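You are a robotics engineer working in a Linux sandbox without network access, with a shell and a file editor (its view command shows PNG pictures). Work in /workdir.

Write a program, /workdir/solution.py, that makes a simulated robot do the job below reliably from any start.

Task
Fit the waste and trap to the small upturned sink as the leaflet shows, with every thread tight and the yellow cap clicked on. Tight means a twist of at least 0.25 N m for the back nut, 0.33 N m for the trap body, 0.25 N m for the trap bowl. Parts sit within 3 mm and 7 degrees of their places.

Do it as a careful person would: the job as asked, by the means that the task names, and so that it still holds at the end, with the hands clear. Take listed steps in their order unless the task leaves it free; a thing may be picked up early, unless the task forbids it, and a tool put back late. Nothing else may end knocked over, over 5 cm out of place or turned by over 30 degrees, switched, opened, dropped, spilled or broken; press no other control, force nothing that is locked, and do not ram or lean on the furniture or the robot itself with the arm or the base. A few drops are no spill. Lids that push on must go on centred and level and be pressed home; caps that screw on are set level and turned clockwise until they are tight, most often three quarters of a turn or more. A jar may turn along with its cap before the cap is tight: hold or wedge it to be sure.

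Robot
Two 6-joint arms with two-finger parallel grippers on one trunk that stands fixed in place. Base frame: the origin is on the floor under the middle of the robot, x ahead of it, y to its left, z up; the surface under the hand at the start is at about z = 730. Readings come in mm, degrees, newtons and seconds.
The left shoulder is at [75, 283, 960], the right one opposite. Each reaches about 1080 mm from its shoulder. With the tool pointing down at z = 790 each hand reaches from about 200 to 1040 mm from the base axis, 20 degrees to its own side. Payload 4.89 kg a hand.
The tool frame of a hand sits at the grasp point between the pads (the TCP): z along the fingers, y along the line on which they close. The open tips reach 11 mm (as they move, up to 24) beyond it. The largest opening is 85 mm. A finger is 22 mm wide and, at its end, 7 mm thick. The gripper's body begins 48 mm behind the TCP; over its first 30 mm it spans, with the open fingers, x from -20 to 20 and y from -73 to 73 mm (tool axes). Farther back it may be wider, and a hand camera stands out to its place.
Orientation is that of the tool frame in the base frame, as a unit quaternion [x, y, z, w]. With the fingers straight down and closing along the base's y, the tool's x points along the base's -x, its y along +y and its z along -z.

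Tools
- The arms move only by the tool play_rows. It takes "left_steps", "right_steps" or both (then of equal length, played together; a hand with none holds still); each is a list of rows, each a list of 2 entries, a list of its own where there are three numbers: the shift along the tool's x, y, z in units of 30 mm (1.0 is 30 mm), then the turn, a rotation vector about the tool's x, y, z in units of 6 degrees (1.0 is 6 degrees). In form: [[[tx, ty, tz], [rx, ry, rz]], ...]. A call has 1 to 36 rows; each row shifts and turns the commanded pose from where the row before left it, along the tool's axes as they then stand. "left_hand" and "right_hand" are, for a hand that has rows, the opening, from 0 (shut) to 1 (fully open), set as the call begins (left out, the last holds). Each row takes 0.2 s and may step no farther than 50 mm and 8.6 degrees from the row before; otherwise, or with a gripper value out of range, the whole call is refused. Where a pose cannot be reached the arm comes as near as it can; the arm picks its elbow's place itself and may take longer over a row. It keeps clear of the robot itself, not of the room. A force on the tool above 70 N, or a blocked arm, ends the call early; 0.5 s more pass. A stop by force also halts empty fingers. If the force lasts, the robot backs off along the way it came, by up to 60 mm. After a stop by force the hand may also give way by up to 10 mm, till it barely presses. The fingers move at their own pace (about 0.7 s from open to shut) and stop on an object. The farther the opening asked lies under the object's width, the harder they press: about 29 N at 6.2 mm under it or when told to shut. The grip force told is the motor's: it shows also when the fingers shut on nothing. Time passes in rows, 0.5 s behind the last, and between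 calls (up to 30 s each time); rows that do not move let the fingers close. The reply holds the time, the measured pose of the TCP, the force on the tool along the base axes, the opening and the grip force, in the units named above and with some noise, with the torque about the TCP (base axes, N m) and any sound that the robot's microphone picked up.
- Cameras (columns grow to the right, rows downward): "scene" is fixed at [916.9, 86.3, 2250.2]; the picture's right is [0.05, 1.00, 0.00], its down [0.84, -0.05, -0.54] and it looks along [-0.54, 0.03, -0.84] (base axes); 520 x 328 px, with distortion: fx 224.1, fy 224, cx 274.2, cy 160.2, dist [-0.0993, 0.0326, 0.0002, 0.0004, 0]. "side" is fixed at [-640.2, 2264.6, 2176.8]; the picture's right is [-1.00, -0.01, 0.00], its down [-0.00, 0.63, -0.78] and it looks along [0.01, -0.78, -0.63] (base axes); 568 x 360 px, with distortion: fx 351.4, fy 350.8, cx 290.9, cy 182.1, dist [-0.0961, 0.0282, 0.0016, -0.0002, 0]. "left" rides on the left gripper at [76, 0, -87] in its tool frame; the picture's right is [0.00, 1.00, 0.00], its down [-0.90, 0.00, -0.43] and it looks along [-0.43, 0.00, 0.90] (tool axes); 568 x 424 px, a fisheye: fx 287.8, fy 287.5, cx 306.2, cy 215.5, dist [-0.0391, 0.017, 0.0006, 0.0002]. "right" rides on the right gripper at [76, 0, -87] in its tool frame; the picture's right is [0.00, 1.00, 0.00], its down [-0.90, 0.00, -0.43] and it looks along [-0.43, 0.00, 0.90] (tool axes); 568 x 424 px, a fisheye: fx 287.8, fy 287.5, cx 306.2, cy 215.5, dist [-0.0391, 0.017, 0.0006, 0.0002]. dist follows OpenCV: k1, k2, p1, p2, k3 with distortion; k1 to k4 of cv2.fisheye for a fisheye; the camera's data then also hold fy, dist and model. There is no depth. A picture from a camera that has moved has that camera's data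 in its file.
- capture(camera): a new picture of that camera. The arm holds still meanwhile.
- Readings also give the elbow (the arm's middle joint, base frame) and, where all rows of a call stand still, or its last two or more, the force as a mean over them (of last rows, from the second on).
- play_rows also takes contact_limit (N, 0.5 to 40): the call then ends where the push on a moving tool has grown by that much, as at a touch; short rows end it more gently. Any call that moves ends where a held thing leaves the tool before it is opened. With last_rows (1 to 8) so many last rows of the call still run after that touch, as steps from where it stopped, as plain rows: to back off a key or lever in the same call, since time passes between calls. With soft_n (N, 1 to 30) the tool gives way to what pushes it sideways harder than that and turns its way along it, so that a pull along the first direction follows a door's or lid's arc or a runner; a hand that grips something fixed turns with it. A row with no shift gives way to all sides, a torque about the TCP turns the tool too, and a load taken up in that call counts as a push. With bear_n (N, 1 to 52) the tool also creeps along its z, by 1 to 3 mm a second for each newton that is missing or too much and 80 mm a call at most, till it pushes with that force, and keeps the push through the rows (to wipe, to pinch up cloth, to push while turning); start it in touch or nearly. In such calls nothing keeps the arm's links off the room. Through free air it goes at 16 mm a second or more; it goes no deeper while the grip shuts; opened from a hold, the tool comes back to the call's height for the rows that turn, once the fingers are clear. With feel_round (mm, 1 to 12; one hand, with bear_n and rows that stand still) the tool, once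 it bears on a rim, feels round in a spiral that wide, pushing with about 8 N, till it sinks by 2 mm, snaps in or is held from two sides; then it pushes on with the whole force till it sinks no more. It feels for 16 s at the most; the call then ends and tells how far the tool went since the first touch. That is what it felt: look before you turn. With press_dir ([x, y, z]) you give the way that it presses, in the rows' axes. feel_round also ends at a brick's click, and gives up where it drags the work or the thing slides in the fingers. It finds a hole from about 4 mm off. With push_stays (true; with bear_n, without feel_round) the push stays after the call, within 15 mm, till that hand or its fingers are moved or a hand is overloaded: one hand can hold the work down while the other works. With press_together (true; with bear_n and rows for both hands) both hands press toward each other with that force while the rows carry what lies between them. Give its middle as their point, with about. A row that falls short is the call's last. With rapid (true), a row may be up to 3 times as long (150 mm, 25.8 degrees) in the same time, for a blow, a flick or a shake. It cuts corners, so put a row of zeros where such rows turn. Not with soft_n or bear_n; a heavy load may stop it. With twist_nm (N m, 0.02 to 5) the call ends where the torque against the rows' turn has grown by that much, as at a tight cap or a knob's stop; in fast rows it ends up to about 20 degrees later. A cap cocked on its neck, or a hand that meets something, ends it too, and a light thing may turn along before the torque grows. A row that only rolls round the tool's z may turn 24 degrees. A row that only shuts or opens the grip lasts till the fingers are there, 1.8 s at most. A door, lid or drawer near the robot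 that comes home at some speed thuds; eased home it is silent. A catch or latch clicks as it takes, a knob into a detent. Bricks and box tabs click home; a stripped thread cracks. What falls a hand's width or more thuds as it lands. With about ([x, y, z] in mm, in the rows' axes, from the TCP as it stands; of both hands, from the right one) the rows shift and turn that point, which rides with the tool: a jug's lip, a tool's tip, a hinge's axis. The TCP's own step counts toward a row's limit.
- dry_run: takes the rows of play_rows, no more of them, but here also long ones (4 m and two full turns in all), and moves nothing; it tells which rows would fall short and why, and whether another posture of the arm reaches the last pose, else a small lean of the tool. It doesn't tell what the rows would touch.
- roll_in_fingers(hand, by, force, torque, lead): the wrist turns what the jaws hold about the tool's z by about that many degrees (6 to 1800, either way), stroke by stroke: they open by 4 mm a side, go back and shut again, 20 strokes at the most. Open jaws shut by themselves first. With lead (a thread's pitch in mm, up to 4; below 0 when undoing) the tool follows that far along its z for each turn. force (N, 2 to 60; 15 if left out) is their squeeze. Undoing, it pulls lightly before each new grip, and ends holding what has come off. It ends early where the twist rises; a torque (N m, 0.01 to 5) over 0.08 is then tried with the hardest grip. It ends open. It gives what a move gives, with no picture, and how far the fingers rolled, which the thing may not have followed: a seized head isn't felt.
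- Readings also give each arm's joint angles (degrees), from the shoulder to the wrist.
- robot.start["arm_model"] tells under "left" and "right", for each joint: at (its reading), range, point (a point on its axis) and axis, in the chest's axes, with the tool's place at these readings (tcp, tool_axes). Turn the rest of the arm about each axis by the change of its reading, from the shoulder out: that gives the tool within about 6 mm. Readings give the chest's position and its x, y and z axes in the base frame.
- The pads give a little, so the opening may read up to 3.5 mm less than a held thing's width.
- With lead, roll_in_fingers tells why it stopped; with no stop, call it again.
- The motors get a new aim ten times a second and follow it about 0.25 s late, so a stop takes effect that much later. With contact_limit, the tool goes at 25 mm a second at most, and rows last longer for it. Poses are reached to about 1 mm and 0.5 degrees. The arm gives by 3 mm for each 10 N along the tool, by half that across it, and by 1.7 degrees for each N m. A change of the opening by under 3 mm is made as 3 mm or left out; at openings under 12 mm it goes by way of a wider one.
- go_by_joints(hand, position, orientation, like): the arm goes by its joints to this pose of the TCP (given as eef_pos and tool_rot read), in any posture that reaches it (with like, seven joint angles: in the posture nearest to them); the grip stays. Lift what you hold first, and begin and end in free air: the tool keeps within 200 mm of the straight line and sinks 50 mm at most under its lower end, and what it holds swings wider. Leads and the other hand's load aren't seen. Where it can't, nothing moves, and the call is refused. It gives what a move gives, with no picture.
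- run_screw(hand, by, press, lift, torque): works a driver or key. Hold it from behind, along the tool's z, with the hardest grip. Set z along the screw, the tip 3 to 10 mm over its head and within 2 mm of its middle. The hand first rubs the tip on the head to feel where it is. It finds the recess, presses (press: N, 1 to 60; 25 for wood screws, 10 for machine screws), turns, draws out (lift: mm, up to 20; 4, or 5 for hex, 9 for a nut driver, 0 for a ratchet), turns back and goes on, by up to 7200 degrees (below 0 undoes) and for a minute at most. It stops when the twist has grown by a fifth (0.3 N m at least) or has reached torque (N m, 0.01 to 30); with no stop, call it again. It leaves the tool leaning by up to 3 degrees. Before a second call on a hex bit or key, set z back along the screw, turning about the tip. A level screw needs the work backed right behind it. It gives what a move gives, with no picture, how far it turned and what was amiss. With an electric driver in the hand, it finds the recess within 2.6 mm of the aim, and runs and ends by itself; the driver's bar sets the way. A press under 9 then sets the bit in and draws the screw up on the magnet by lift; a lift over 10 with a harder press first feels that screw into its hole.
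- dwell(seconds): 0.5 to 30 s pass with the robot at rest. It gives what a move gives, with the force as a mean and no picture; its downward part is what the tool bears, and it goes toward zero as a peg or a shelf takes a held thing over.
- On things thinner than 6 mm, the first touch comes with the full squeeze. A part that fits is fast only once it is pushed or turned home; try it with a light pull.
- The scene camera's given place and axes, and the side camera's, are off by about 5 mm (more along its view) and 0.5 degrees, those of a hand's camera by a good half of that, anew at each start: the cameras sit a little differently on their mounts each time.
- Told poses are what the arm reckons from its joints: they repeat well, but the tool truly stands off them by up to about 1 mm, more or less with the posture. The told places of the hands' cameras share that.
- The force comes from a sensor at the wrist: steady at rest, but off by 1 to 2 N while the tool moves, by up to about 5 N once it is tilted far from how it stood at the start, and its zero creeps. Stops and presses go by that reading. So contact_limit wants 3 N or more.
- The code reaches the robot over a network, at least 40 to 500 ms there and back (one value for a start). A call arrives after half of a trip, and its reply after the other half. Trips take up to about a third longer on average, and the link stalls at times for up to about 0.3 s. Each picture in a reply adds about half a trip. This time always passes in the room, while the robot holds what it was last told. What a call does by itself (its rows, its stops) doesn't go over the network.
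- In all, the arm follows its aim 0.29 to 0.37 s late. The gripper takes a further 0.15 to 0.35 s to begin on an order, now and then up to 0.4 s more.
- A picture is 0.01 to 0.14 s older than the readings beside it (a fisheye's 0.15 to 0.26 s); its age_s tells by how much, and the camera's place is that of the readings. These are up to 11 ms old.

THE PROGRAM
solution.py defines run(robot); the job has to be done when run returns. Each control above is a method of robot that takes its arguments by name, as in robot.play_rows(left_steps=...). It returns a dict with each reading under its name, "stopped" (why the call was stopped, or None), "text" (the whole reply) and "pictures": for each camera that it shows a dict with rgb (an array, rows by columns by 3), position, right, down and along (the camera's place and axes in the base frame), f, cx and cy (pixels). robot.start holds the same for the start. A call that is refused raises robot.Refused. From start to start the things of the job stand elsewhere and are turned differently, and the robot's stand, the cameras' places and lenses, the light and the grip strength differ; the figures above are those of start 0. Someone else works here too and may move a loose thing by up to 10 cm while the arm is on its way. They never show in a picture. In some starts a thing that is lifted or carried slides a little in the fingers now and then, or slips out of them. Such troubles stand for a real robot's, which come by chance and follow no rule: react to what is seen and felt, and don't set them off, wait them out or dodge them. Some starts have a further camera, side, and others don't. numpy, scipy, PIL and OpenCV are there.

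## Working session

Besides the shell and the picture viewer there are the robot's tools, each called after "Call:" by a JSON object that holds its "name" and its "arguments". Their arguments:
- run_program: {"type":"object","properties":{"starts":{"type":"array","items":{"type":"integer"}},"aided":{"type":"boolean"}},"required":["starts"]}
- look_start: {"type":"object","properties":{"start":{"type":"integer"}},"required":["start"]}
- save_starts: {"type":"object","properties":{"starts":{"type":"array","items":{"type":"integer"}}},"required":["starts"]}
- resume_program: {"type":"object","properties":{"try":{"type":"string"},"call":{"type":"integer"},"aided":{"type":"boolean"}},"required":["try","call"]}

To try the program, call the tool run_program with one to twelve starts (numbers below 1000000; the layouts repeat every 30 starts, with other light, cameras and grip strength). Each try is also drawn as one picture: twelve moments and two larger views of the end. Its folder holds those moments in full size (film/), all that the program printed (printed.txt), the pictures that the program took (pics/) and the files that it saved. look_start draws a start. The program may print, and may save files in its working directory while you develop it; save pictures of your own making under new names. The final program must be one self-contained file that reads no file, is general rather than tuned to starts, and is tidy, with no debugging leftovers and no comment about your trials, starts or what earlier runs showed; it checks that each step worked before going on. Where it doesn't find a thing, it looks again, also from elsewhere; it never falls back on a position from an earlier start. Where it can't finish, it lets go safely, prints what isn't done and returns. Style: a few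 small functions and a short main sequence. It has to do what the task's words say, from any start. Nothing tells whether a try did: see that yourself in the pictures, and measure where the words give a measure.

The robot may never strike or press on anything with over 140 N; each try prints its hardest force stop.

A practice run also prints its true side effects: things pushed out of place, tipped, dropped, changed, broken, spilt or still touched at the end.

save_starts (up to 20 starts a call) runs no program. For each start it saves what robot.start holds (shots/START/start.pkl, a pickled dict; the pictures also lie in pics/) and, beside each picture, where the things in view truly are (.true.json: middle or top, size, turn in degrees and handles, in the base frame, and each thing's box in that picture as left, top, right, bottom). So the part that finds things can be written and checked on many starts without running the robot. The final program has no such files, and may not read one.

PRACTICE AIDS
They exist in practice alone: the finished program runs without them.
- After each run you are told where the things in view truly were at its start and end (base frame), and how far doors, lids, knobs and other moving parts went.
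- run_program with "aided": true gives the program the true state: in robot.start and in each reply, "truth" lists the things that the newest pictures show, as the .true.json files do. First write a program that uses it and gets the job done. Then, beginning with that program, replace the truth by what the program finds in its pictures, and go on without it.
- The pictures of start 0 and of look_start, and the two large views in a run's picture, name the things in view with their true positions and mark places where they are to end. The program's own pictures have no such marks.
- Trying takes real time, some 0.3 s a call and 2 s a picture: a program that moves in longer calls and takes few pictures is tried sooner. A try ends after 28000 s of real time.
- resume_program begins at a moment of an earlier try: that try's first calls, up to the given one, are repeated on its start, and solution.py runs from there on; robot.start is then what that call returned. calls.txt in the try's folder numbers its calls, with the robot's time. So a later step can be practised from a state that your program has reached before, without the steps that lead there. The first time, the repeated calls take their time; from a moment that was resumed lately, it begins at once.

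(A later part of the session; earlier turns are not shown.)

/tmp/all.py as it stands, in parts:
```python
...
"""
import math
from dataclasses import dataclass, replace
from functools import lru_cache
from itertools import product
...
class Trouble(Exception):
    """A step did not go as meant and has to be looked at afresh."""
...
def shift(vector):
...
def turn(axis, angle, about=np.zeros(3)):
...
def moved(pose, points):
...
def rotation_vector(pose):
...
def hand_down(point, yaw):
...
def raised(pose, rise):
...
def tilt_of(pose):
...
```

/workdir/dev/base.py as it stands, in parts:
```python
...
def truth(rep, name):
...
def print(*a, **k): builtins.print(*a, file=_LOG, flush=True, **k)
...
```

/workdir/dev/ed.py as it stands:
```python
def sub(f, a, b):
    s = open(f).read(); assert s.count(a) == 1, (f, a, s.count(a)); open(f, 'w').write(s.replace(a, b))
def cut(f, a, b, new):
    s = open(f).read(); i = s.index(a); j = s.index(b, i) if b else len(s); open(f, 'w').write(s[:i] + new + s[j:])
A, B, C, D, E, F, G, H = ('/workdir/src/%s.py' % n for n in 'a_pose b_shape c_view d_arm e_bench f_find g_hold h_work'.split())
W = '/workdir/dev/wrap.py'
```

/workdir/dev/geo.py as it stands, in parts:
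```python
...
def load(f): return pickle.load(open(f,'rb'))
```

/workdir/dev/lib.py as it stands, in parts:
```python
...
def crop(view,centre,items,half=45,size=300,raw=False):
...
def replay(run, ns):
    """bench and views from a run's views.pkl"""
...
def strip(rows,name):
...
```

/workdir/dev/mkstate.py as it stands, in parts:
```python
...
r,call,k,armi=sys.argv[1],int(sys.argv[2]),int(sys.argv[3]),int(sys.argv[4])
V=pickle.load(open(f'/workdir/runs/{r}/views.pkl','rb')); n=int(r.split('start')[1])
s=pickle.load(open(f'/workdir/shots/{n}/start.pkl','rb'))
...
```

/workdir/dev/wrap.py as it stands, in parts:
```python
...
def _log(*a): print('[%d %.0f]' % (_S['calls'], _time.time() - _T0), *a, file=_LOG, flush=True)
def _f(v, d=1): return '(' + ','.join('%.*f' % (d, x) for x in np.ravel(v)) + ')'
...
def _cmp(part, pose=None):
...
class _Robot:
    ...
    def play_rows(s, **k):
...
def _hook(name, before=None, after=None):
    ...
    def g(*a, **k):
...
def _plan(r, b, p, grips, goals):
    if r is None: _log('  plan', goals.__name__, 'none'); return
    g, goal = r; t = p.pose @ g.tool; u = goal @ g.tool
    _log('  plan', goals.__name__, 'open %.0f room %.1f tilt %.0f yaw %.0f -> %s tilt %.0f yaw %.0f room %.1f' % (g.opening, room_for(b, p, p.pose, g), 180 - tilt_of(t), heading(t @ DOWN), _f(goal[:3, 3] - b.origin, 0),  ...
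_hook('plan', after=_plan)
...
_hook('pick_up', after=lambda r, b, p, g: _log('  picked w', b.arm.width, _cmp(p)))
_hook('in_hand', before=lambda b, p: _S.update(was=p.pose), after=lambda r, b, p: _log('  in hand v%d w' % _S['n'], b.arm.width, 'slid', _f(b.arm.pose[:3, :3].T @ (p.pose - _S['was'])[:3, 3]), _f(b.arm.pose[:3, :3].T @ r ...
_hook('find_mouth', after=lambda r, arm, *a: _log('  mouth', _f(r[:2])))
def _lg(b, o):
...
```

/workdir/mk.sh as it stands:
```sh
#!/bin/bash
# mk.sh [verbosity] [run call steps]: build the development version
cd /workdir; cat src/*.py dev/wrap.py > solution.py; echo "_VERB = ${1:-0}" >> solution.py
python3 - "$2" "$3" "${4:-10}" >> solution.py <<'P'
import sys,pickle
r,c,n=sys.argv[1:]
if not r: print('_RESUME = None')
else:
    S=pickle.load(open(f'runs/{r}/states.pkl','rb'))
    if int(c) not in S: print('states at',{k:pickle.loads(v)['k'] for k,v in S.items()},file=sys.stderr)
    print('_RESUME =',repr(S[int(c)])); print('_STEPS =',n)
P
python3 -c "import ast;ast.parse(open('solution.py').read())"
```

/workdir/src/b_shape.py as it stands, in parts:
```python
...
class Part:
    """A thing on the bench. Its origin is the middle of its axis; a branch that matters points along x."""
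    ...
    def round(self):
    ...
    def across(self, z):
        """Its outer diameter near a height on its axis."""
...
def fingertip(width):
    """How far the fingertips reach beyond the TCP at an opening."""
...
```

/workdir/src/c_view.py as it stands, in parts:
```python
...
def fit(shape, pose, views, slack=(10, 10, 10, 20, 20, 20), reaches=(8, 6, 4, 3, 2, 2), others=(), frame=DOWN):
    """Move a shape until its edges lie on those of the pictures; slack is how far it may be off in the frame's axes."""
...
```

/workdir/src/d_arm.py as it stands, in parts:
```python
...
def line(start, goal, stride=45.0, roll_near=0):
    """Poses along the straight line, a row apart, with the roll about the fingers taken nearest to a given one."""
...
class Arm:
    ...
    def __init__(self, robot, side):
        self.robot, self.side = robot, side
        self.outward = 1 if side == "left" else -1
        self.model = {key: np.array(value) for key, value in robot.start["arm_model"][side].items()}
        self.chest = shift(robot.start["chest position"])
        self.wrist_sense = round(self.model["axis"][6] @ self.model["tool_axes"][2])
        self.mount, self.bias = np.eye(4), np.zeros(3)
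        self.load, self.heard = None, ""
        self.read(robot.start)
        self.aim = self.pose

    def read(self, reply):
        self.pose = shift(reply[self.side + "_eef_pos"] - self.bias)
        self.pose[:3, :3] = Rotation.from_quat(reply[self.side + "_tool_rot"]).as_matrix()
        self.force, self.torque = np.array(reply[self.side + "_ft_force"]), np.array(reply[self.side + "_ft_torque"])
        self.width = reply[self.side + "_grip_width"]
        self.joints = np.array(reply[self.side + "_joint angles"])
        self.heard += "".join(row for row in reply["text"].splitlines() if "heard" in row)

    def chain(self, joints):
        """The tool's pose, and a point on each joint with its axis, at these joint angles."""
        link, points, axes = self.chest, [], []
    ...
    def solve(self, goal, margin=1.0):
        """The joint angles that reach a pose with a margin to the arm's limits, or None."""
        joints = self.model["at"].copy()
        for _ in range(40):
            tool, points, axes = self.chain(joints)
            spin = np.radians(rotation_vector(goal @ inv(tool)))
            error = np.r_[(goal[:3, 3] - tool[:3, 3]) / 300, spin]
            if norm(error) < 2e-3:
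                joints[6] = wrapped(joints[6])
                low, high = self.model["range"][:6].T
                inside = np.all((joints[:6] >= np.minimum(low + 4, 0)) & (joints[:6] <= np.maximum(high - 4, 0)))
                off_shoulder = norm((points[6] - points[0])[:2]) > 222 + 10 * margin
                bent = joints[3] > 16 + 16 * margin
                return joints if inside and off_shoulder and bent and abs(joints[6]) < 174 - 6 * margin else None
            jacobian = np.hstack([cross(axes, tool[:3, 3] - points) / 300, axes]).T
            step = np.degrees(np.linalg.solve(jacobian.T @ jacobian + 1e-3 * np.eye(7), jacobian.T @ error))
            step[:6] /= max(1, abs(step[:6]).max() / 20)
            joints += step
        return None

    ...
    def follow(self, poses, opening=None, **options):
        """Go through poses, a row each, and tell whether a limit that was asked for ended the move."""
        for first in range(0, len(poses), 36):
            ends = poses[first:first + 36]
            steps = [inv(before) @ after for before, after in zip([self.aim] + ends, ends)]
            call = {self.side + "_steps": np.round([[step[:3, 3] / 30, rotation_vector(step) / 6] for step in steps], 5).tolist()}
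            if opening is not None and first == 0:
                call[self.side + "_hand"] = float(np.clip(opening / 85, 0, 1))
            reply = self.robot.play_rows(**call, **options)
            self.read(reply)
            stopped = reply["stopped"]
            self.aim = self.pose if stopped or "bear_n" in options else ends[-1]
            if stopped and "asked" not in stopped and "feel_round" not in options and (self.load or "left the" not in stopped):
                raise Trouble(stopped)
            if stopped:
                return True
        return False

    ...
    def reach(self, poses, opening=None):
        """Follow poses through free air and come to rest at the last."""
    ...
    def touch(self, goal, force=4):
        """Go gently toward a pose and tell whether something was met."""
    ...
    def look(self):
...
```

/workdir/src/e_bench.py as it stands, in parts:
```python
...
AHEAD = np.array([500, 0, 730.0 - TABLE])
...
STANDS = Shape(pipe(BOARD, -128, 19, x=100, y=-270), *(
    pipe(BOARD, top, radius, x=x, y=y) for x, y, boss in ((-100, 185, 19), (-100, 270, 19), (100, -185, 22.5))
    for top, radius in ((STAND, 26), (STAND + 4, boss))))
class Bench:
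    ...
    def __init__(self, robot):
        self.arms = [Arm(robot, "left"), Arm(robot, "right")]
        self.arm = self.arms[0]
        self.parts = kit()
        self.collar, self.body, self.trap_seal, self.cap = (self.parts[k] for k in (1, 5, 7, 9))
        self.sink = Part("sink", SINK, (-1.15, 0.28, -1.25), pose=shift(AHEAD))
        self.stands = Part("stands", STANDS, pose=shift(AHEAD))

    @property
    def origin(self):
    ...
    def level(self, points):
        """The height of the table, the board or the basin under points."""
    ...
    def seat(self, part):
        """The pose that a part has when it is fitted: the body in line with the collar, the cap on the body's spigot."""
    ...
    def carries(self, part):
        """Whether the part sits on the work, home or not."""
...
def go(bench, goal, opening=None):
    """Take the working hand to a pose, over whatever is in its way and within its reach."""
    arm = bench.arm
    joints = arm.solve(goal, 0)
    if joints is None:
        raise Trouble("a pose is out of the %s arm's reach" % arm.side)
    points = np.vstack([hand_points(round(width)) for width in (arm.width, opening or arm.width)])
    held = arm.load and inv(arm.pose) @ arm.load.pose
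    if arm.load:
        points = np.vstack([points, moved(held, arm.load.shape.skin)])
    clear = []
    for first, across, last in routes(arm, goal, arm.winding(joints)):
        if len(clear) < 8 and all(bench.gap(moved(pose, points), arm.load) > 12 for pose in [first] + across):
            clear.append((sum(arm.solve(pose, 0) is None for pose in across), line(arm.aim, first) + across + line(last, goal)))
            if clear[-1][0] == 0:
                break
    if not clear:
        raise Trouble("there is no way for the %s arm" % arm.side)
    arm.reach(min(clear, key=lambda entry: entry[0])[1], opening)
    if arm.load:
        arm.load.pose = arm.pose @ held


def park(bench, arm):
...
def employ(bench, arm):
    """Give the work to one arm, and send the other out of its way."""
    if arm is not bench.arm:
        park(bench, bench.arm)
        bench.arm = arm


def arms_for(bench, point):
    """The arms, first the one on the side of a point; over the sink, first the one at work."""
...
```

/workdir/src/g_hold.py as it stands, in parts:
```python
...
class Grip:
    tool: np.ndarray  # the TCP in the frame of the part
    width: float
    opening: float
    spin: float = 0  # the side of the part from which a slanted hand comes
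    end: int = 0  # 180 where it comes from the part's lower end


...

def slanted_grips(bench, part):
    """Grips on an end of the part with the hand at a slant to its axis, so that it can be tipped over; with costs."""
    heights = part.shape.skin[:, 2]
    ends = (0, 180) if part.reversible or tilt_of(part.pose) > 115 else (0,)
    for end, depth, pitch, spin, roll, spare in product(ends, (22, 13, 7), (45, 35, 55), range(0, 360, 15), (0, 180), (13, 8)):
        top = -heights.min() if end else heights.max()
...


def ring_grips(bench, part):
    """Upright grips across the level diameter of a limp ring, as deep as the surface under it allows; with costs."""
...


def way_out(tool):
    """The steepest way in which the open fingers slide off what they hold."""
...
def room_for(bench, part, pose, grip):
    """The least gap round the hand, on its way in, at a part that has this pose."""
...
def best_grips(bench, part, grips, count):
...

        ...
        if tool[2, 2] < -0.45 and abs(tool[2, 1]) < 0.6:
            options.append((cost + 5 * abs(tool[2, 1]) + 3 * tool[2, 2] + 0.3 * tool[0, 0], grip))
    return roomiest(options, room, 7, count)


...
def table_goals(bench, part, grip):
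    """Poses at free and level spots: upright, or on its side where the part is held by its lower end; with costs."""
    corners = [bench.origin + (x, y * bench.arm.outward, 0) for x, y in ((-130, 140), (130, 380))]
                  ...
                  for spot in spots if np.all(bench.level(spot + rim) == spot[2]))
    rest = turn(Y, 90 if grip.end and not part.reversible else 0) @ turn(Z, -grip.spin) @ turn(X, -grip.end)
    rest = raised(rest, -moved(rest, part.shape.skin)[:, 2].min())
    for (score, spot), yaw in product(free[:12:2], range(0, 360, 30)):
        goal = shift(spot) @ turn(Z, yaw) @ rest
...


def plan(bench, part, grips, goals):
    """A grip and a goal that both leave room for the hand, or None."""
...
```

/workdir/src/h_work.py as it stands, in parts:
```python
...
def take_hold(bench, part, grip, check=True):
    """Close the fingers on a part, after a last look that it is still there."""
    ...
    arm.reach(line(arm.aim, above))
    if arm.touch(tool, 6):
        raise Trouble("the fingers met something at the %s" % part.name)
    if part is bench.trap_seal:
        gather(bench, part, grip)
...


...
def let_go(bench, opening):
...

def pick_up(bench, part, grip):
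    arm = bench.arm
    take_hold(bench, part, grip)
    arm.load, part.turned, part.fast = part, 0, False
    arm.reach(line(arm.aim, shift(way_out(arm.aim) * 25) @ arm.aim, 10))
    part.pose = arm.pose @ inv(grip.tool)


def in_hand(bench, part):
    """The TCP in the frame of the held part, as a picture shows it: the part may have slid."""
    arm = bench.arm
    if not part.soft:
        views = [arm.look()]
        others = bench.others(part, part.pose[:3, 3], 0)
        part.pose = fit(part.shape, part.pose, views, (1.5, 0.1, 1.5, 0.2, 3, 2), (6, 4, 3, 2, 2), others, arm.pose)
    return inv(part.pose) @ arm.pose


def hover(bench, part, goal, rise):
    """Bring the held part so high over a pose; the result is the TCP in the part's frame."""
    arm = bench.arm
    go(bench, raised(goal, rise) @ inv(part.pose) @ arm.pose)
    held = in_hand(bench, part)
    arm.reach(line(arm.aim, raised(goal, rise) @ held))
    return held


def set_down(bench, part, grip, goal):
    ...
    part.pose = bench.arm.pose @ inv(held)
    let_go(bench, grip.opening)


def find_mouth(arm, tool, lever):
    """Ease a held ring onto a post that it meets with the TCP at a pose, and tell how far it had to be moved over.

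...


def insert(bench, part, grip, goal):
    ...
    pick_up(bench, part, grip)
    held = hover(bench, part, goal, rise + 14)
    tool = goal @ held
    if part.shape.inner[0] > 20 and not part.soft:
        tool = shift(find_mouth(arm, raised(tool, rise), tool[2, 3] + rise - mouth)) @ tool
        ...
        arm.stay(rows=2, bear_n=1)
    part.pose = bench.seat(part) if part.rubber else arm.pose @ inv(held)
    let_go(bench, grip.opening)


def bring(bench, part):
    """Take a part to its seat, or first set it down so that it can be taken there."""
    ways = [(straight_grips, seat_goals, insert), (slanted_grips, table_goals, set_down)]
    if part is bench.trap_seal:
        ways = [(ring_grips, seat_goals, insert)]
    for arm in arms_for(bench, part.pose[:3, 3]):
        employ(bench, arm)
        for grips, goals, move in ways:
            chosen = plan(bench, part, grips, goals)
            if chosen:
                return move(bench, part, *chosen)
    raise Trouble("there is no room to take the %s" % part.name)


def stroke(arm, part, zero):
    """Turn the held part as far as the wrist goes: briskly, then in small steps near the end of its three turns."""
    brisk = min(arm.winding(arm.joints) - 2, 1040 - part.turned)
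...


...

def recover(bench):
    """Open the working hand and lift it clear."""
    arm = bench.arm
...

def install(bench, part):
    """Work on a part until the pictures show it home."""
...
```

```bash
cd /workdir && cat dev/t_parts.py | head -30; python3 - <<'E'
import json,glob
for s in range(30):
    T={}
    for f in sorted(glob.glob(f'shots/{s}/pics/*.true.json')):
        d=json.load(open(f)); d=d if isinstance(d,list) else d.get('things',d)
        for t in d: T[(t['name'],tuple(t['centre']))]=t
    sk=[t for t in T.values() if 'sink' in t['name']][0]['centre']
    out=[]
    for t in T.values():
        n=t['name']
        if n in('dip tube','trap seal','trap body','trap bowl','blanking cap') and (t['tilt']>3):
            out.append('%s(%d,%d,%d)t%d'%(n.split()[1][:4],t['centre'][0]-sk[0],t['centre'][1]-sk[1],t['centre'][2]-882,t['tilt']))
    print(s,'sink',int(sk[0]),int(sk[1]),' '.join(out))
E
```

```text
from lib import *
cal=load('/workdir/data/cal.pkl')
SH={'rubber washer':Shape(pipe(-2.5,2.5,28.5,20.5)),
'overflow collar':Shape(pipe(-11,11,26.5,20.5),branch(22,57.5,0,8.75,6)),
'back nut':Shape(pipe(-7,7,27.5,20.5)),
'tail seal':Shape(pipe(2,5.5,19,11.25),pipe(-5.5,2,14.5,11.25),spacing=2),
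'trap body':Shape(pipe(-33,19.5,27.25,19),pipe(19.5,33,22.75,19),branch(20,62.8,1,16,13),branch(-20,-57,-4,7.75),pipe(-4,31,7.75,4.5,x=-57),pipe(10,19.5,10.5,4.5,x=-57)),
'dip tube':Shape(pipe(-35,35,13.5,11)),
'trap seal':Shape(pipe(-2.5,2.5,28.5,23.7)),
'trap bowl':Shape(pipe(-24,24,28)),
'blanking cap':Shape(pipe(-9,9,11),spacing=1.5)}
OFF={'overflow collar':15.5,'trap body':-2.7}
ims=[]
for name,sh in SH.items():
    cols=[];k=0;errs=[]
    for n in STARTS:
        d=load(f'/workdir/data/{n}.pkl'); t=tr(d,name)
        if t['tilt']>3: continue
        vs=[v for v in d['views'] if v['tag']==name]; V=[mk(v,cal[n,v['side']][0]) for v in vs]
        p0=shift(t['centre'])@turn(Z,t['yaw'])@shift(-X*OFF.get(name,0))
        p=fit(sh,p0,V); errs.append(np.r_[(p-p0)[:3,3],angle_between(p[:3,2],Z)])
        for v in V: cols.append(np.median(sample(v.image,v.project(moved(p,sh.core))),0))
        if k<2: ims+=[crop(v,p[:3,3],[(sh,p)],sh.radius*1.1,280) for v in V]
        k+=1
    cols=np.array(cols); l=np.log(cols+.03)
    f=np.c_[l.mean(1),l[:,0]-l[:,1],l[:,2]-l[:,1]]
    print(name,k,'err',np.mean(errs,0),np.std(errs,0),'col',cols.mean(0),f.mean(0),f.std(0))
save('sheet',grid(ims,6))
0 sink 570 -65 body(-120,-301,-116)t90
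1 sink 620 35 body(-145,-298,-116)t90
2 sink 470 -65 tube(-117,-371,-138)t90
3 sink 570 -65 tube(182,-75,-128)t72 body(-113,-206,-115)t90
4 sink 420 35 body(-20,-321,-116)t89 bowl(-158,-221,-120)t20
5 sink 520 -15 body(-83,-352,-122)t103
6 sink 570 35 body(-110,-223,-115)t90
7 sink 470 35 tube(186,-280,-138)t90 body(-123,-218,-115)t90 cap(-22,-358,-143)t180
8 sink 620 35 body(-165,-292,-119)t77
9 sink 470 -65 tube(188,-48,-138)t90 body(-71,-199,-115)t90 bowl(127,-343,-123)t12
10 sink 620 35 tube(185,-394,-138)t90 body(-115,-289,-115)t90 bowl(22,-345,-123)t12
11 sink 420 -115 
12 sink 570 -15 tube(-77,-381,-138)t90 body(155,-360,-125)t90
13 sink 420 -15 body(-99,-330,-117)t72 cap(170,-98,-141)t90
14 sink 570 -65 cap(-117,-358,-143)t180
15 sink 570 35 tube(-97,-382,-138)t90 bowl(24,-347,-123)t11 cap(192,-231,-143)t180
16 sink 620 35 body(-149,-187,-116)t90 cap(55,-356,-143)t180
17 sink 520 -115 body(-134,-196,-116)t90
18 sink 620 -15 bowl(-58,-345,-123)t12
19 sink 420 35 body(-151,-241,-116)t90 bowl(164,-276,-121)t16
20 sink 420 -65 body(-167,-253,-119)t78
21 sink 470 -65 body(-162,-219,-118)t74 bowl(168,-274,-122)t14
22 sink 520 35 tube(-28,-360,-138)t90 body(-106,-221,-115)t90
23 sink 470 -65 body(-133,-183,-116)t90
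24 sink 620 -115 body(-28,-354,-122)t102 cap(-110,-341,-141)t90
25 sink 470 35 body(-118,-249,-115)t90
26 sink 570 35 tube(183,-21,-129)t74 body(-83,-250,-115)t90 bowl(116,-349,-123)t11
27 sink 520 35 body(-89,-304,-115)t90 cap(5,-334,-141)t90
28 sink 470 35 tube(-26,-372,-138)t90 body(-133,-311,-116)t90
29 sink 570 35 tube(-37,-362,-138)t90 body(-117,-229,-115)t90 bowl(161,-281,-120)t18
```

```bash
cd /workdir && cat > dev/t_tube.py <<'E'
from lib import *
rows=[]
for s in (3,9,26,7,10):
    r=sorted(glob.glob(f'/workdir/runs/*_start{s}/views.pkl'))[-1].split('/')[-2]
    V=load(f'/workdir/runs/{r}/views.pkl')
    V=[v for v in V if v['parts']['dip tube'] is not None]
    if not V: print(s,'none'); continue
    v=V[0]; b,views,truth=replay(r,[v['n']-k for k in (3,2,1,0)])
    p=b.parts[6]; print(s,r,v['n'],p.pose[:3,3]-b.origin,p.pose[:3,2],truth['dip tube'][0]['centre']-b.origin)
    rows.append([crop(w,p.pose[:3,3],[(p.shape,p.pose)],110,260) for w in views])
strip(rows,'/workdir/tube1.png')
E
cd dev && OMP_NUM_THREADS=1 python3 t_tube.py
```

```text
3 040_start3 31 [ 179.47  -78.14 -120.66] [-0.96 -0.04 -0.26] [ 181.2   -75.45 -128.01]
9 040_start9 33 [ 185.33  -52.08 -130.97] [-1.    0.01 -0.05] [ 187.86  -48.06 -137.7 ]
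26 040_start26 31 [ 181.59  -21.59 -125.68] [-0.96 -0.02 -0.27] [ 181.84  -20.78 -129.23]
7 040_start7 33 [ 185.11 -280.5  -135.11] [ 0.99 -0.12  0.  ] [ 185.66 -279.66 -138.14]Traceback (most recent call last):
  File "/workdir/dev/t_tube.py", line 4, in <module>
    r=sorted(glob.glob(f'/workdir/runs/*_start{s}/views.pkl'))[-1].split('/')[-2]
      ~~~~~~~~~~~~~~~~~~~~~~~~~~~~~~~~~~~~~~~~~~~~~~~~~~~~~~~~^^^^
IndexError: list index out of range
```

```bash
cd /workdir/dev && sed -i 's/(3,9,26,7,10)/(3,9,26,7)/' t_tube.py && OMP_NUM_THREADS=1 python3 t_tube.py >/dev/null; python3 - <<'E'
import json
d=json.load(open('/workdir/shots/9/pics/000_scene.true.json'))
for t in d:
    if t['name'] not in ('rubber washer','overflow collar','back nut','tail seal','trap body','trap seal','trap bowl','blanking cap'): print(t)
E
```

```text
Traceback (most recent call last):
  File "<stdin>", line 4, in <module>
TypeError: string indices must be integers, not 'str'
```

View /workdir/tube1.png

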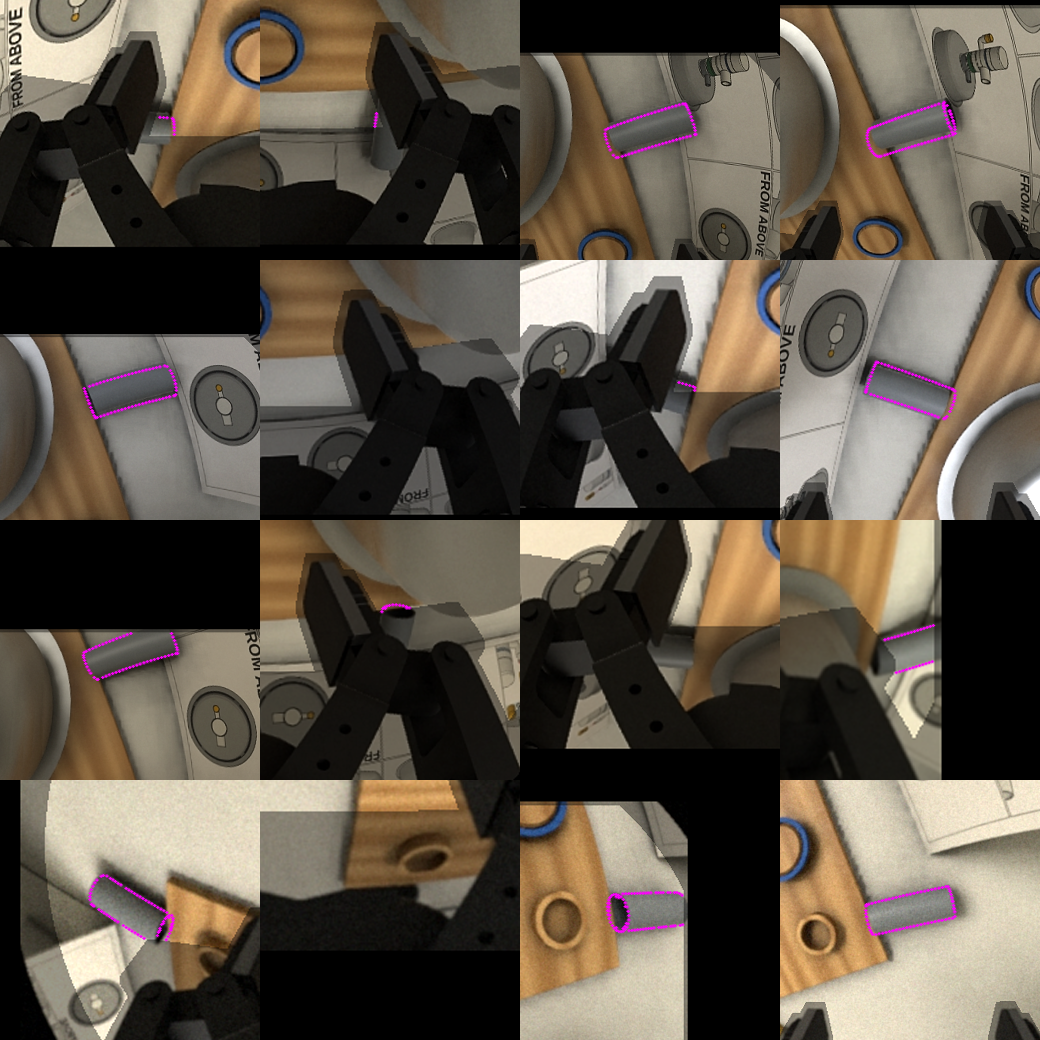

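```bash
cd /workdir; python3 - <<'E'
import json,glob
d=json.load(open('shots/9/pics/000_scene.true.json')); print(type(d), list(d)[:10] if isinstance(d,dict) else '')
T=d['things'] if 'things' in d else list(d.values())[0]
for t in T:
    if t['name'] not in ('rubber washer','overflow collar','back nut','tail seal','trap body','trap seal','trap bowl','blanking cap'): print(t)
E
```

```text
<class 'dict'> ['time_s', 'things']
{'name': 'dip tube', 'centre': [658.0, -113.0, 744.0], 'size': [27.0, 27.0, 70.0], 'yaw': -90.0, 'tilt': 90, 'foot_top_z': [730.0, 757.0], 'box': [114, 181, 128, 189]}
{'name': 'small upturned sink', 'centre': [470.0, -65.0, 811.0], 'size': [251.0, 251.0, 142.0], 'yaw': -90.0, 'tilt': 0, 'foot_top_z': [740.0, 882.0], 'box': [132, 156, 174, 188]}
{'name': 'wooden parts board', 'centre': [470.0, -65.0, 742.0], 'size': [640.0, 300.0, 24.0], 'yaw': -90.0, 'tilt': 0, 'foot_top_z': [730.0, 754.0], 'box': [113, 154, 201, 211]}
{'name': 'waste leaflet', 'centre': [794.0, -24.0, 863.0], 'size': [420.0, 193.0, 265.0], 'yaw': -88.0, 'tilt': 0, 'foot_top_z': [730.0, 995.0], 'box': [65, 152, 135, 230]}
```

View /workdir/shots/9/pics/000_side.png

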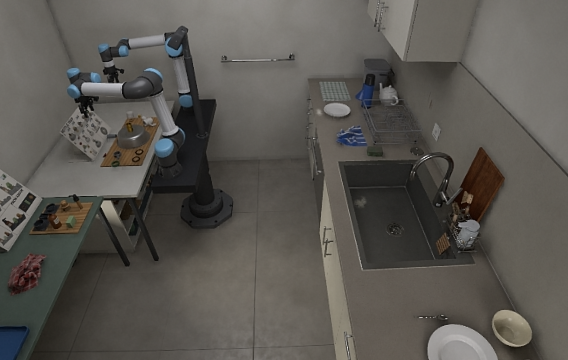

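```bash
cd /workdir; python3 - <<'E'
import json,glob,math
out=[]
for s in range(30):
    T={t['name']:t for t in json.load(open(f'shots/{s}/pics/000_scene.true.json'))['things']}
    sk=T['small upturned sink']['centre']; l=T.get('waste leaflet')
    if not l: continue
    a=math.radians(l['yaw']+90); cx,cy=l['centre'][0]-sk[0],l['centre'][1]-sk[1]
    fx=[cx-96.5*math.cos(a)-k*210*math.sin(a) for k in(-1,1)]
    out.append('%d:(%d,%d)y%d f%d/%d'%(s,cx,cy,l['yaw']+90,*fx))
print('  '.join(out))
E
```

```text
2:(328,-35)y17 f297/174  3:(306,-83)y-4 f195/224  4:(327,-8)y-16 f176/292  6:(286,-60)y-1 f185/193  7:(308,-29)y1 f215/207  9:(324,41)y2 f234/220  11:(294,-24)y3 f208/186  12:(314,-5)y-8 f189/247  13:(325,-26)y-5 f210/247  17:(327,41)y2 f237/223  19:(333,11)y1 f240/232  20:(291,-68)y3 f205/183  21:(308,31)y11 f253/173  22:(305,-68)y-9 f176/242  23:(293,-14)y-3 f185/207  25:(320,-47)y-10 f188/261  27:(291,54)y-6 f173/216  28:(333,24)y-10 f201/274  29:(306,0)y-1 f205/213
```

```bash
cd /workdir/dev && python3 - <<'E'
from ed import *
sub(A,"import math\n","import math\nfrom contextlib import suppress\n")
# arm: the load's pose follows the hand
sub(D,'''        self.load, self.heard = None, ""
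''','''        self.load = self.held = self.taken = None  # the part in the hand, the TCP in its frame, and where it was taken
        self.heard = ""
''')
sub(D,'''        self.heard += "".join(row for row in reply["text"].splitlines() if "heard" in row)
''','''        self.heard += "".join(row for row in reply["text"].splitlines() if "heard" in row)
        if self.load:
            self.load.pose = self.pose @ inv(self.held)
''')
sub(D,"bent = joints[3] > 16 + 16 * margin","bent = 16 + 16 * margin < joints[3] < 158 - 5 * margin")
sub(D,'''            reply = self.robot.play_rows(**call, **options)
''','''            try:
                reply = self.robot.play_rows(**call, **options)
            except self.robot.Refused as error:
                raise Trouble(str(error)) from error
''')
sub(E,'''    held = arm.load and inv(arm.pose) @ arm.load.pose
    if arm.load:
        points = np.vstack([points, moved(held, arm.load.shape.skin)])
''','''    if arm.load:
        points = np.vstack([points, moved(inv(arm.held), arm.load.shape.skin)])
''')
sub(E,'''    if arm.load:
        arm.load.pose = arm.pose @ held
''','')
sub(E,'''        self.stands = Part("stands", STANDS, pose=shift(AHEAD))
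''','''        self.stands = Part("stands", STANDS, pose=shift(AHEAD))
        self.failed = []  # the hand's poses in grips that came to nothing
''')
# grips
sub(G,'''    spin: float = 0  # the side of the part from which a slanted hand comes
    end: int = 0  # 180 where it comes from the part's lower end
''','''    rest: np.ndarray = None  # how the part is turned when it is set down from this grip
''')
cut(G,"def slanted_grips","def ring_grips",'''def slanted_grips(bench, part, pitches=(45, 35, 55)):
    """Grips on an end of the part with the hand at a slant to its axis, so that it can be tipped over; with costs.

    Held by its upper end, it can be stood up; held by its lower end, it can be laid on its side.
    """
    heights = part.shape.skin[:, 2]
    ends = (0, 180) if part.reversible or tilt_of(part.pose) > 115 else (0,)
    for end, depth, pitch, spin, roll, spare in product(ends, (22, 13, 7), pitches, range(0, 360, 15), (0, 180), (13, 8)):
        top = -heights.min() if end else heights.max()
        width, sine, cosine = part.across(-top if end else top), math.sin(math.radians(pitch)), math.cos(math.radians(pitch))
        tips = [-np.clip(width / 2 - 1.5 - 11 * cosine, 0, 11 * sine), 0, top - min(depth, np.ptp(heights) - 1.5) + 11 * sine]
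        side = turn(X, end) @ turn(Z, spin)
        tool = side @ shift(tips) @ turn(Y, pitch) @ hand_down(Z * fingertip(width), roll)
        rest = turn(Y, -90 if pitch > 60 or end and not part.reversible else 0) @ inv(side)
        yield (22 - depth) / 5 + abs(pitch - pitches[0]) / 10, Grip(tool, width, width + spare, rest)


def crosswise_grips(bench, part):
    """Grips across a lying part, with which it can be laid down where there is more room; with costs."""
    return slanted_grips(bench, part, (90, 75, 105))


''')
sub(G,'''            options.append((cost + 5 * abs(tool[2, 1]) + 3 * tool[2, 2] + 0.3 * tool[0, 0], grip))
''','''            failures = sum(norm((tool - other)[:3, 3]) < 12 and norm((tool - other)[:3, :3]) < 0.3 for other in bench.failed)
            options.append((cost + 2 * failures + 5 * abs(tool[2, 1]) + 3 * tool[2, 2] + 0.3 * tool[0, 0], grip))
''')
sub(G,'''"""Poses at free and level spots: upright, or on its side where the part is held by its lower end; with costs."""''','''"""Poses at free and level spots in which the part may be set down, with their costs."""''')
sub(G,'''    rest = turn(Y, 90 if grip.end and not part.reversible else 0) @ turn(Z, -grip.spin) @ turn(X, -grip.end)
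    rest = raised(rest, -moved(rest, part.shape.skin)[:, 2].min())
''','''    rest = raised(grip.rest, -moved(grip.rest, part.shape.skin)[:, 2].min())
''')
# handling
sub(H,'''    if arm.touch(tool, 6):
        raise Trouble("the fingers met something at the %s" % part.name)
''','''    if arm.touch(tool, 6) or norm((arm.pose - tool)[:3, 3]) > 4:
        raise Trouble("the fingers did not get to the %s" % part.name)
''')
cut(H,"def pick_up","def find_mouth",'''def pick_up(bench, part, grip):
    arm = bench.arm
    take_hold(bench, part, grip)
    arm.load, arm.held, arm.taken = part, grip.tool, arm.pose
    part.turned, part.fast = 0, False
    arm.reach(line(arm.aim, shift(way_out(arm.aim) * 25) @ arm.aim, 10))


def hover(bench, part, goal, rise):
    """Bring the held part so high over a pose, with a look at how it sits in the fingers: it may have slid."""
    arm = bench.arm
    go(bench, raised(goal, rise) @ arm.held)
    if not part.soft:
        others = bench.others(part, part.pose[:3, 3], 0)
        pose = fit(part.shape, part.pose, [arm.look()], (1.5, 0.1, 1.5, 0.2, 3, 2), (6, 4, 3, 2, 2), others, arm.pose)
        arm.held = inv(pose) @ arm.pose
    arm.reach(line(arm.aim, raised(goal, rise) @ arm.held))


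def set_down(bench, part, grip, goal):
    pick_up(bench, part, grip)
    hover(bench, part, goal, 15)
    bench.arm.touch(raised(goal, -2.5) @ bench.arm.held)
    let_go(bench, grip.opening)


''')
sub(H,'''    held = hover(bench, part, goal, rise + 14)
    tool = goal @ held
''','''    hover(bench, part, goal, rise + 14)
    tool = goal @ arm.held
''')
sub(H,'''    part.pose = bench.seat(part) if part.rubber else arm.pose @ inv(held)
    let_go(bench, grip.opening)
''','''    let_go(bench, grip.opening)
    if part.rubber:
        part.pose = bench.seat(part)
''')
cut(H,"def bring","def stroke",'''def bring(bench, part):
    """Take a part to its seat, or first set it down so that it can be taken there."""
    ways = [(straight_grips, seat_goals, insert), (slanted_grips, table_goals, set_down), (crosswise_grips, table_goals, set_down)]
    if part is bench.trap_seal:
        ways = [(ring_grips, seat_goals, insert)]
    for arm in arms_for(bench, part.pose[:3, 3]):
        employ(bench, arm)
        for grips, goals, move in ways:
            for grip, goal in plans(bench, part, grips, goals):
                bench.failed.append(part.pose @ grip.tool)
                move(bench, part, grip, goal)
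                return bench.failed.pop()
    raise Trouble("there is no room to take the %s" % part.name)


''')
sub(H,'''            for grip, goal in plans(bench, part, grips, goals):
                bench.failed.append(part.pose @ grip.tool)
                move(bench, part, grip, goal)
                return bench.failed.pop()
''','''            chosen = plan(bench, part, grips, goals)
            if chosen:
                bench.tried.append(part.pose @ chosen[0].tool)
                return move(bench, part, *chosen)
''')
sub(E,"self.failed = []  # the hand's poses in grips that came to nothing","self.tried = []  # the hand's poses in the grips taken so far")
sub(G,"failures = sum(","repeats = sum("); sub(G,"in bench.failed","in bench.tried"); sub(G,"2 * failures","2 * repeats")
cut(H,"def recover","def install",'''def recover(bench, error):
    """Put back what the hand still holds, or guess where it fell; then open the hand and take it clear."""
    arm, part = bench.arm, bench.arm.load
    lost = part and "left the" in str(error)
    with suppress(Trouble):
        if part and not lost and not bench.carries(part):
            go(bench, raised(arm.taken, 20))
            arm.touch(arm.taken)
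    with suppress(Trouble):
        let_go(bench, arm.width + 12)
    if lost and norm((part.pose - bench.seat(part))[:2, 3]) < 25:
        part.pose = raised(bench.seat(part), part.entry)
    elif lost:
        skin = moved(part.pose, part.shape.skin)
        part.pose = raised(part.pose, (bench.level(skin) - skin[:, 2]).max())


''')
sub(H,"            recover(bench)\n","            recover(bench, error)\n")
sub(H,'''    park(bench, bench.arm)
''','''    with suppress(Trouble):
        park(bench, bench.arm)
''')
cut(W,"_hook('in_hand'","_hook('find_mouth'",'''def _hv(r, b, p, goal, rise):
    d = inv(b.arm.held) @ _S['was']; _log('  in hand v%d w' % _S['n'], b.arm.width, 'slid', _f((inv(b.arm.held) - inv(_S['was']))[:3, 3]), _f(rotation_vector(d)), _cmp(p))
_hook('hover', before=lambda b, *a: _S.update(was=b.arm.held), after=_hv)
''')
E
cat > t_plan.py <<'E'
from lib import *
for s in (3,9,26,7,1):
    r=sorted(glob.glob(f'/workdir/runs/*_start{s}/views.pkl'))[-1].split('/')[-2]
    V=load(f'/workdir/runs/{r}/views.pkl'); name='dip tube' if s!=1 else 'trap body'
    v=[v for v in V if v['parts'][name] is not None][0]; b,views,truth=replay(r,[v['n']]); b.stands.pose=b.sink.pose
    p=[p for p in b.parts if p.name==name][0]
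    for o in b.parts[:b.parts.index(p)]: o.pose=b.seat(o)
    for arm in b.arms[::-1]:
      b.arm=arm
      for grips in (slanted_grips,crosswise_grips):
        t0=time.time(); c=plan(b,p,grips,table_goals)
        if c: g,goal=c; t=p.pose@g.tool; print(s,arm.side,grips.__name__,'room %.1f'%room_for(b,p,p.pose,g),t[:3,3]-b.origin,t[:3,2],'->',goal[:3,3]-b.origin,goal[:3,2],'%.1fs'%(time.time()-t0),arm.solve(t).round())
        else: print(s,arm.side,grips.__name__,'none','%.1fs'%(time.time()-t0))
E
OMP_NUM_THREADS=1 python3 t_plan.py
```

```text
3 right slanted_grips none 0.4s
3 right crosswise_grips room 7.4 [ 159.39  -78.92 -113.37] [ 0. -0. -1.] -> [ -10.  -200.  -128.4] [-1.  0.  0.] 0.6s [ 12.  46.   0.  83. 129.  90.  10.]
3 left slanted_grips none 0.4s
3 left crosswise_grips room 7.4 [ 159.39  -78.92 -113.37] [ 0. -0. -1.] -> [ 110.   160.  -128.4] [-1.  0.  0.] 0.6s [ 31.  67.   0.  41. 108.  90.  34.]
9 right slanted_grips none 0.5s
9 right crosswise_grips room 0.6 [ 160.71  -51.87 -119.49] [ 0.05  0.01 -1.  ] -> [ -10.   -200.   -128.52] [-1.  0.  0.] 1.1s [ 16.  38.   0. 101. 142.  91.  17.]
9 left slanted_grips none 0.5s
9 left crosswise_grips room 0.6 [ 160.71  -51.87 -119.49] [ 0.05  0.01 -1.  ] -> [ 110.    160.   -128.52] [-1.  0.  0.] 1.1s [ 34.  53.   0.  71. 126.  92.  33.]
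26 right slanted_grips none 0.4s
26 right crosswise_grips room 1.2 [ 161.51  -23.19 -118.52] [ 0.    0.09 -1.  ] -> [  10.   -280.   -128.52] [-1.  0.  0.] 0.7s [ 22.  54.   0.  68. 124.  85.  19.]
26 left slanted_grips none 0.4s
26 left crosswise_grips room 1.2 [ 161.51  -23.19 -118.52] [ 0.    0.09 -1.  ] -> [ 110.    160.   -128.52] [-1.  0.  0.] 0.7s [ 23.  55.   0.  65. 118.  95.  26.]
7 right slanted_grips none 0.5s
7 right crosswise_grips none 0.5s
7 left slanted_grips room 1.3 [ 146.63 -275.7  -124.72] [ 0.81 -0.1  -0.57] -> [ 110.  160. -107.] [-0. -0. -1.] 1.1s [  50.   68.    0.   71.  186.  124. -152.]
7 left crosswise_grips none 0.5s
1 right slanted_grips room 7.5 [-194.6  -299.38 -105.4 ] [ 0.71 -0.25 -0.66] -> [-110. -260. -109.] [0. 0. 1.] 1.5s [ 21.  49.   0. 151. 241. 119.   3.]
1 right crosswise_grips room 7.5 [-182.61 -301.2  -101.81] [ 0.01 -0.08 -1.  ] -> [-110.   -260.   -114.51] [-1.  0.  0.] 0.7s [  6.  16.   0. 137. 153.  95.   7.]
1 left slanted_grips room 7.5 [-194.63 -301.29 -104.98] [ 0.71 -0.07 -0.7 ] -> [  10.  200. -109.] [0. 0. 1.] 0.7s [ 63.  55.   0.  86. 170. 127.  54.]
1 left crosswise_grips room 7.5 [-182.61 -301.2  -101.81] [ 0.01 -0.08 -1.  ] -> [  10.    200.   -114.51] [-1.  0.  0.] 0.7s [ 50.  50.   0.  74. 128.  87.  50.]
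```

```bash
cd /workdir/dev && python3 - <<'E'
from ed import *
sub(G,"def slanted_grips(bench, part, pitches=(45, 35, 55)):","def slanted_grips(bench, part, depths=(22, 13, 7), pitches=(45, 35, 55)):")
sub(G,"product(ends, (22, 13, 7), pitches,","product(ends, depths, pitches,")
sub(G,"yield (22 - depth) / 5","yield (depths[0] - depth) / 5")
sub(G,"slanted_grips(bench, part, (90, 75, 105))","slanted_grips(bench, part, (28, 22, 13), (90, 75, 105))")
E
OMP_NUM_THREADS=1 python3 t_plan.py | grep 'right cross' | cut -c1-120; cd ..; ./mk.sh 0
```

```text
3 right crosswise_grips room 7.4 [ 165.17  -78.68 -111.8 ] [ 0. -0. -1.] -> [ -10.  -200.  -128.4] [-1.  0.  0.] 0.5s [ 
9 right crosswise_grips room 6.6 [ 166.7   -51.94 -119.18] [ 0.05  0.01 -1.  ] -> [ -10.   -200.   -128.52] [-1.  0.  0.
26 right crosswise_grips room 7.0 [ 167.3   -23.06 -116.93] [ 0.    0.09 -1.  ] -> [  10.   -280.   -128.52] [-1.  0.  0
7 right crosswise_grips room 3.3 [ 167.21 -278.26 -122.44] [ 0. -0. -1.] -> [  10.  -280.  -128.4] [ 1. -0. -0.] 1.0s [ 
1 right crosswise_grips room 3.0 [-176.61 -301.28 -101.77] [ 0.01 -0.08 -1.  ] -> [-110.   -260.   -114.51] [-1.  0.  0.
```

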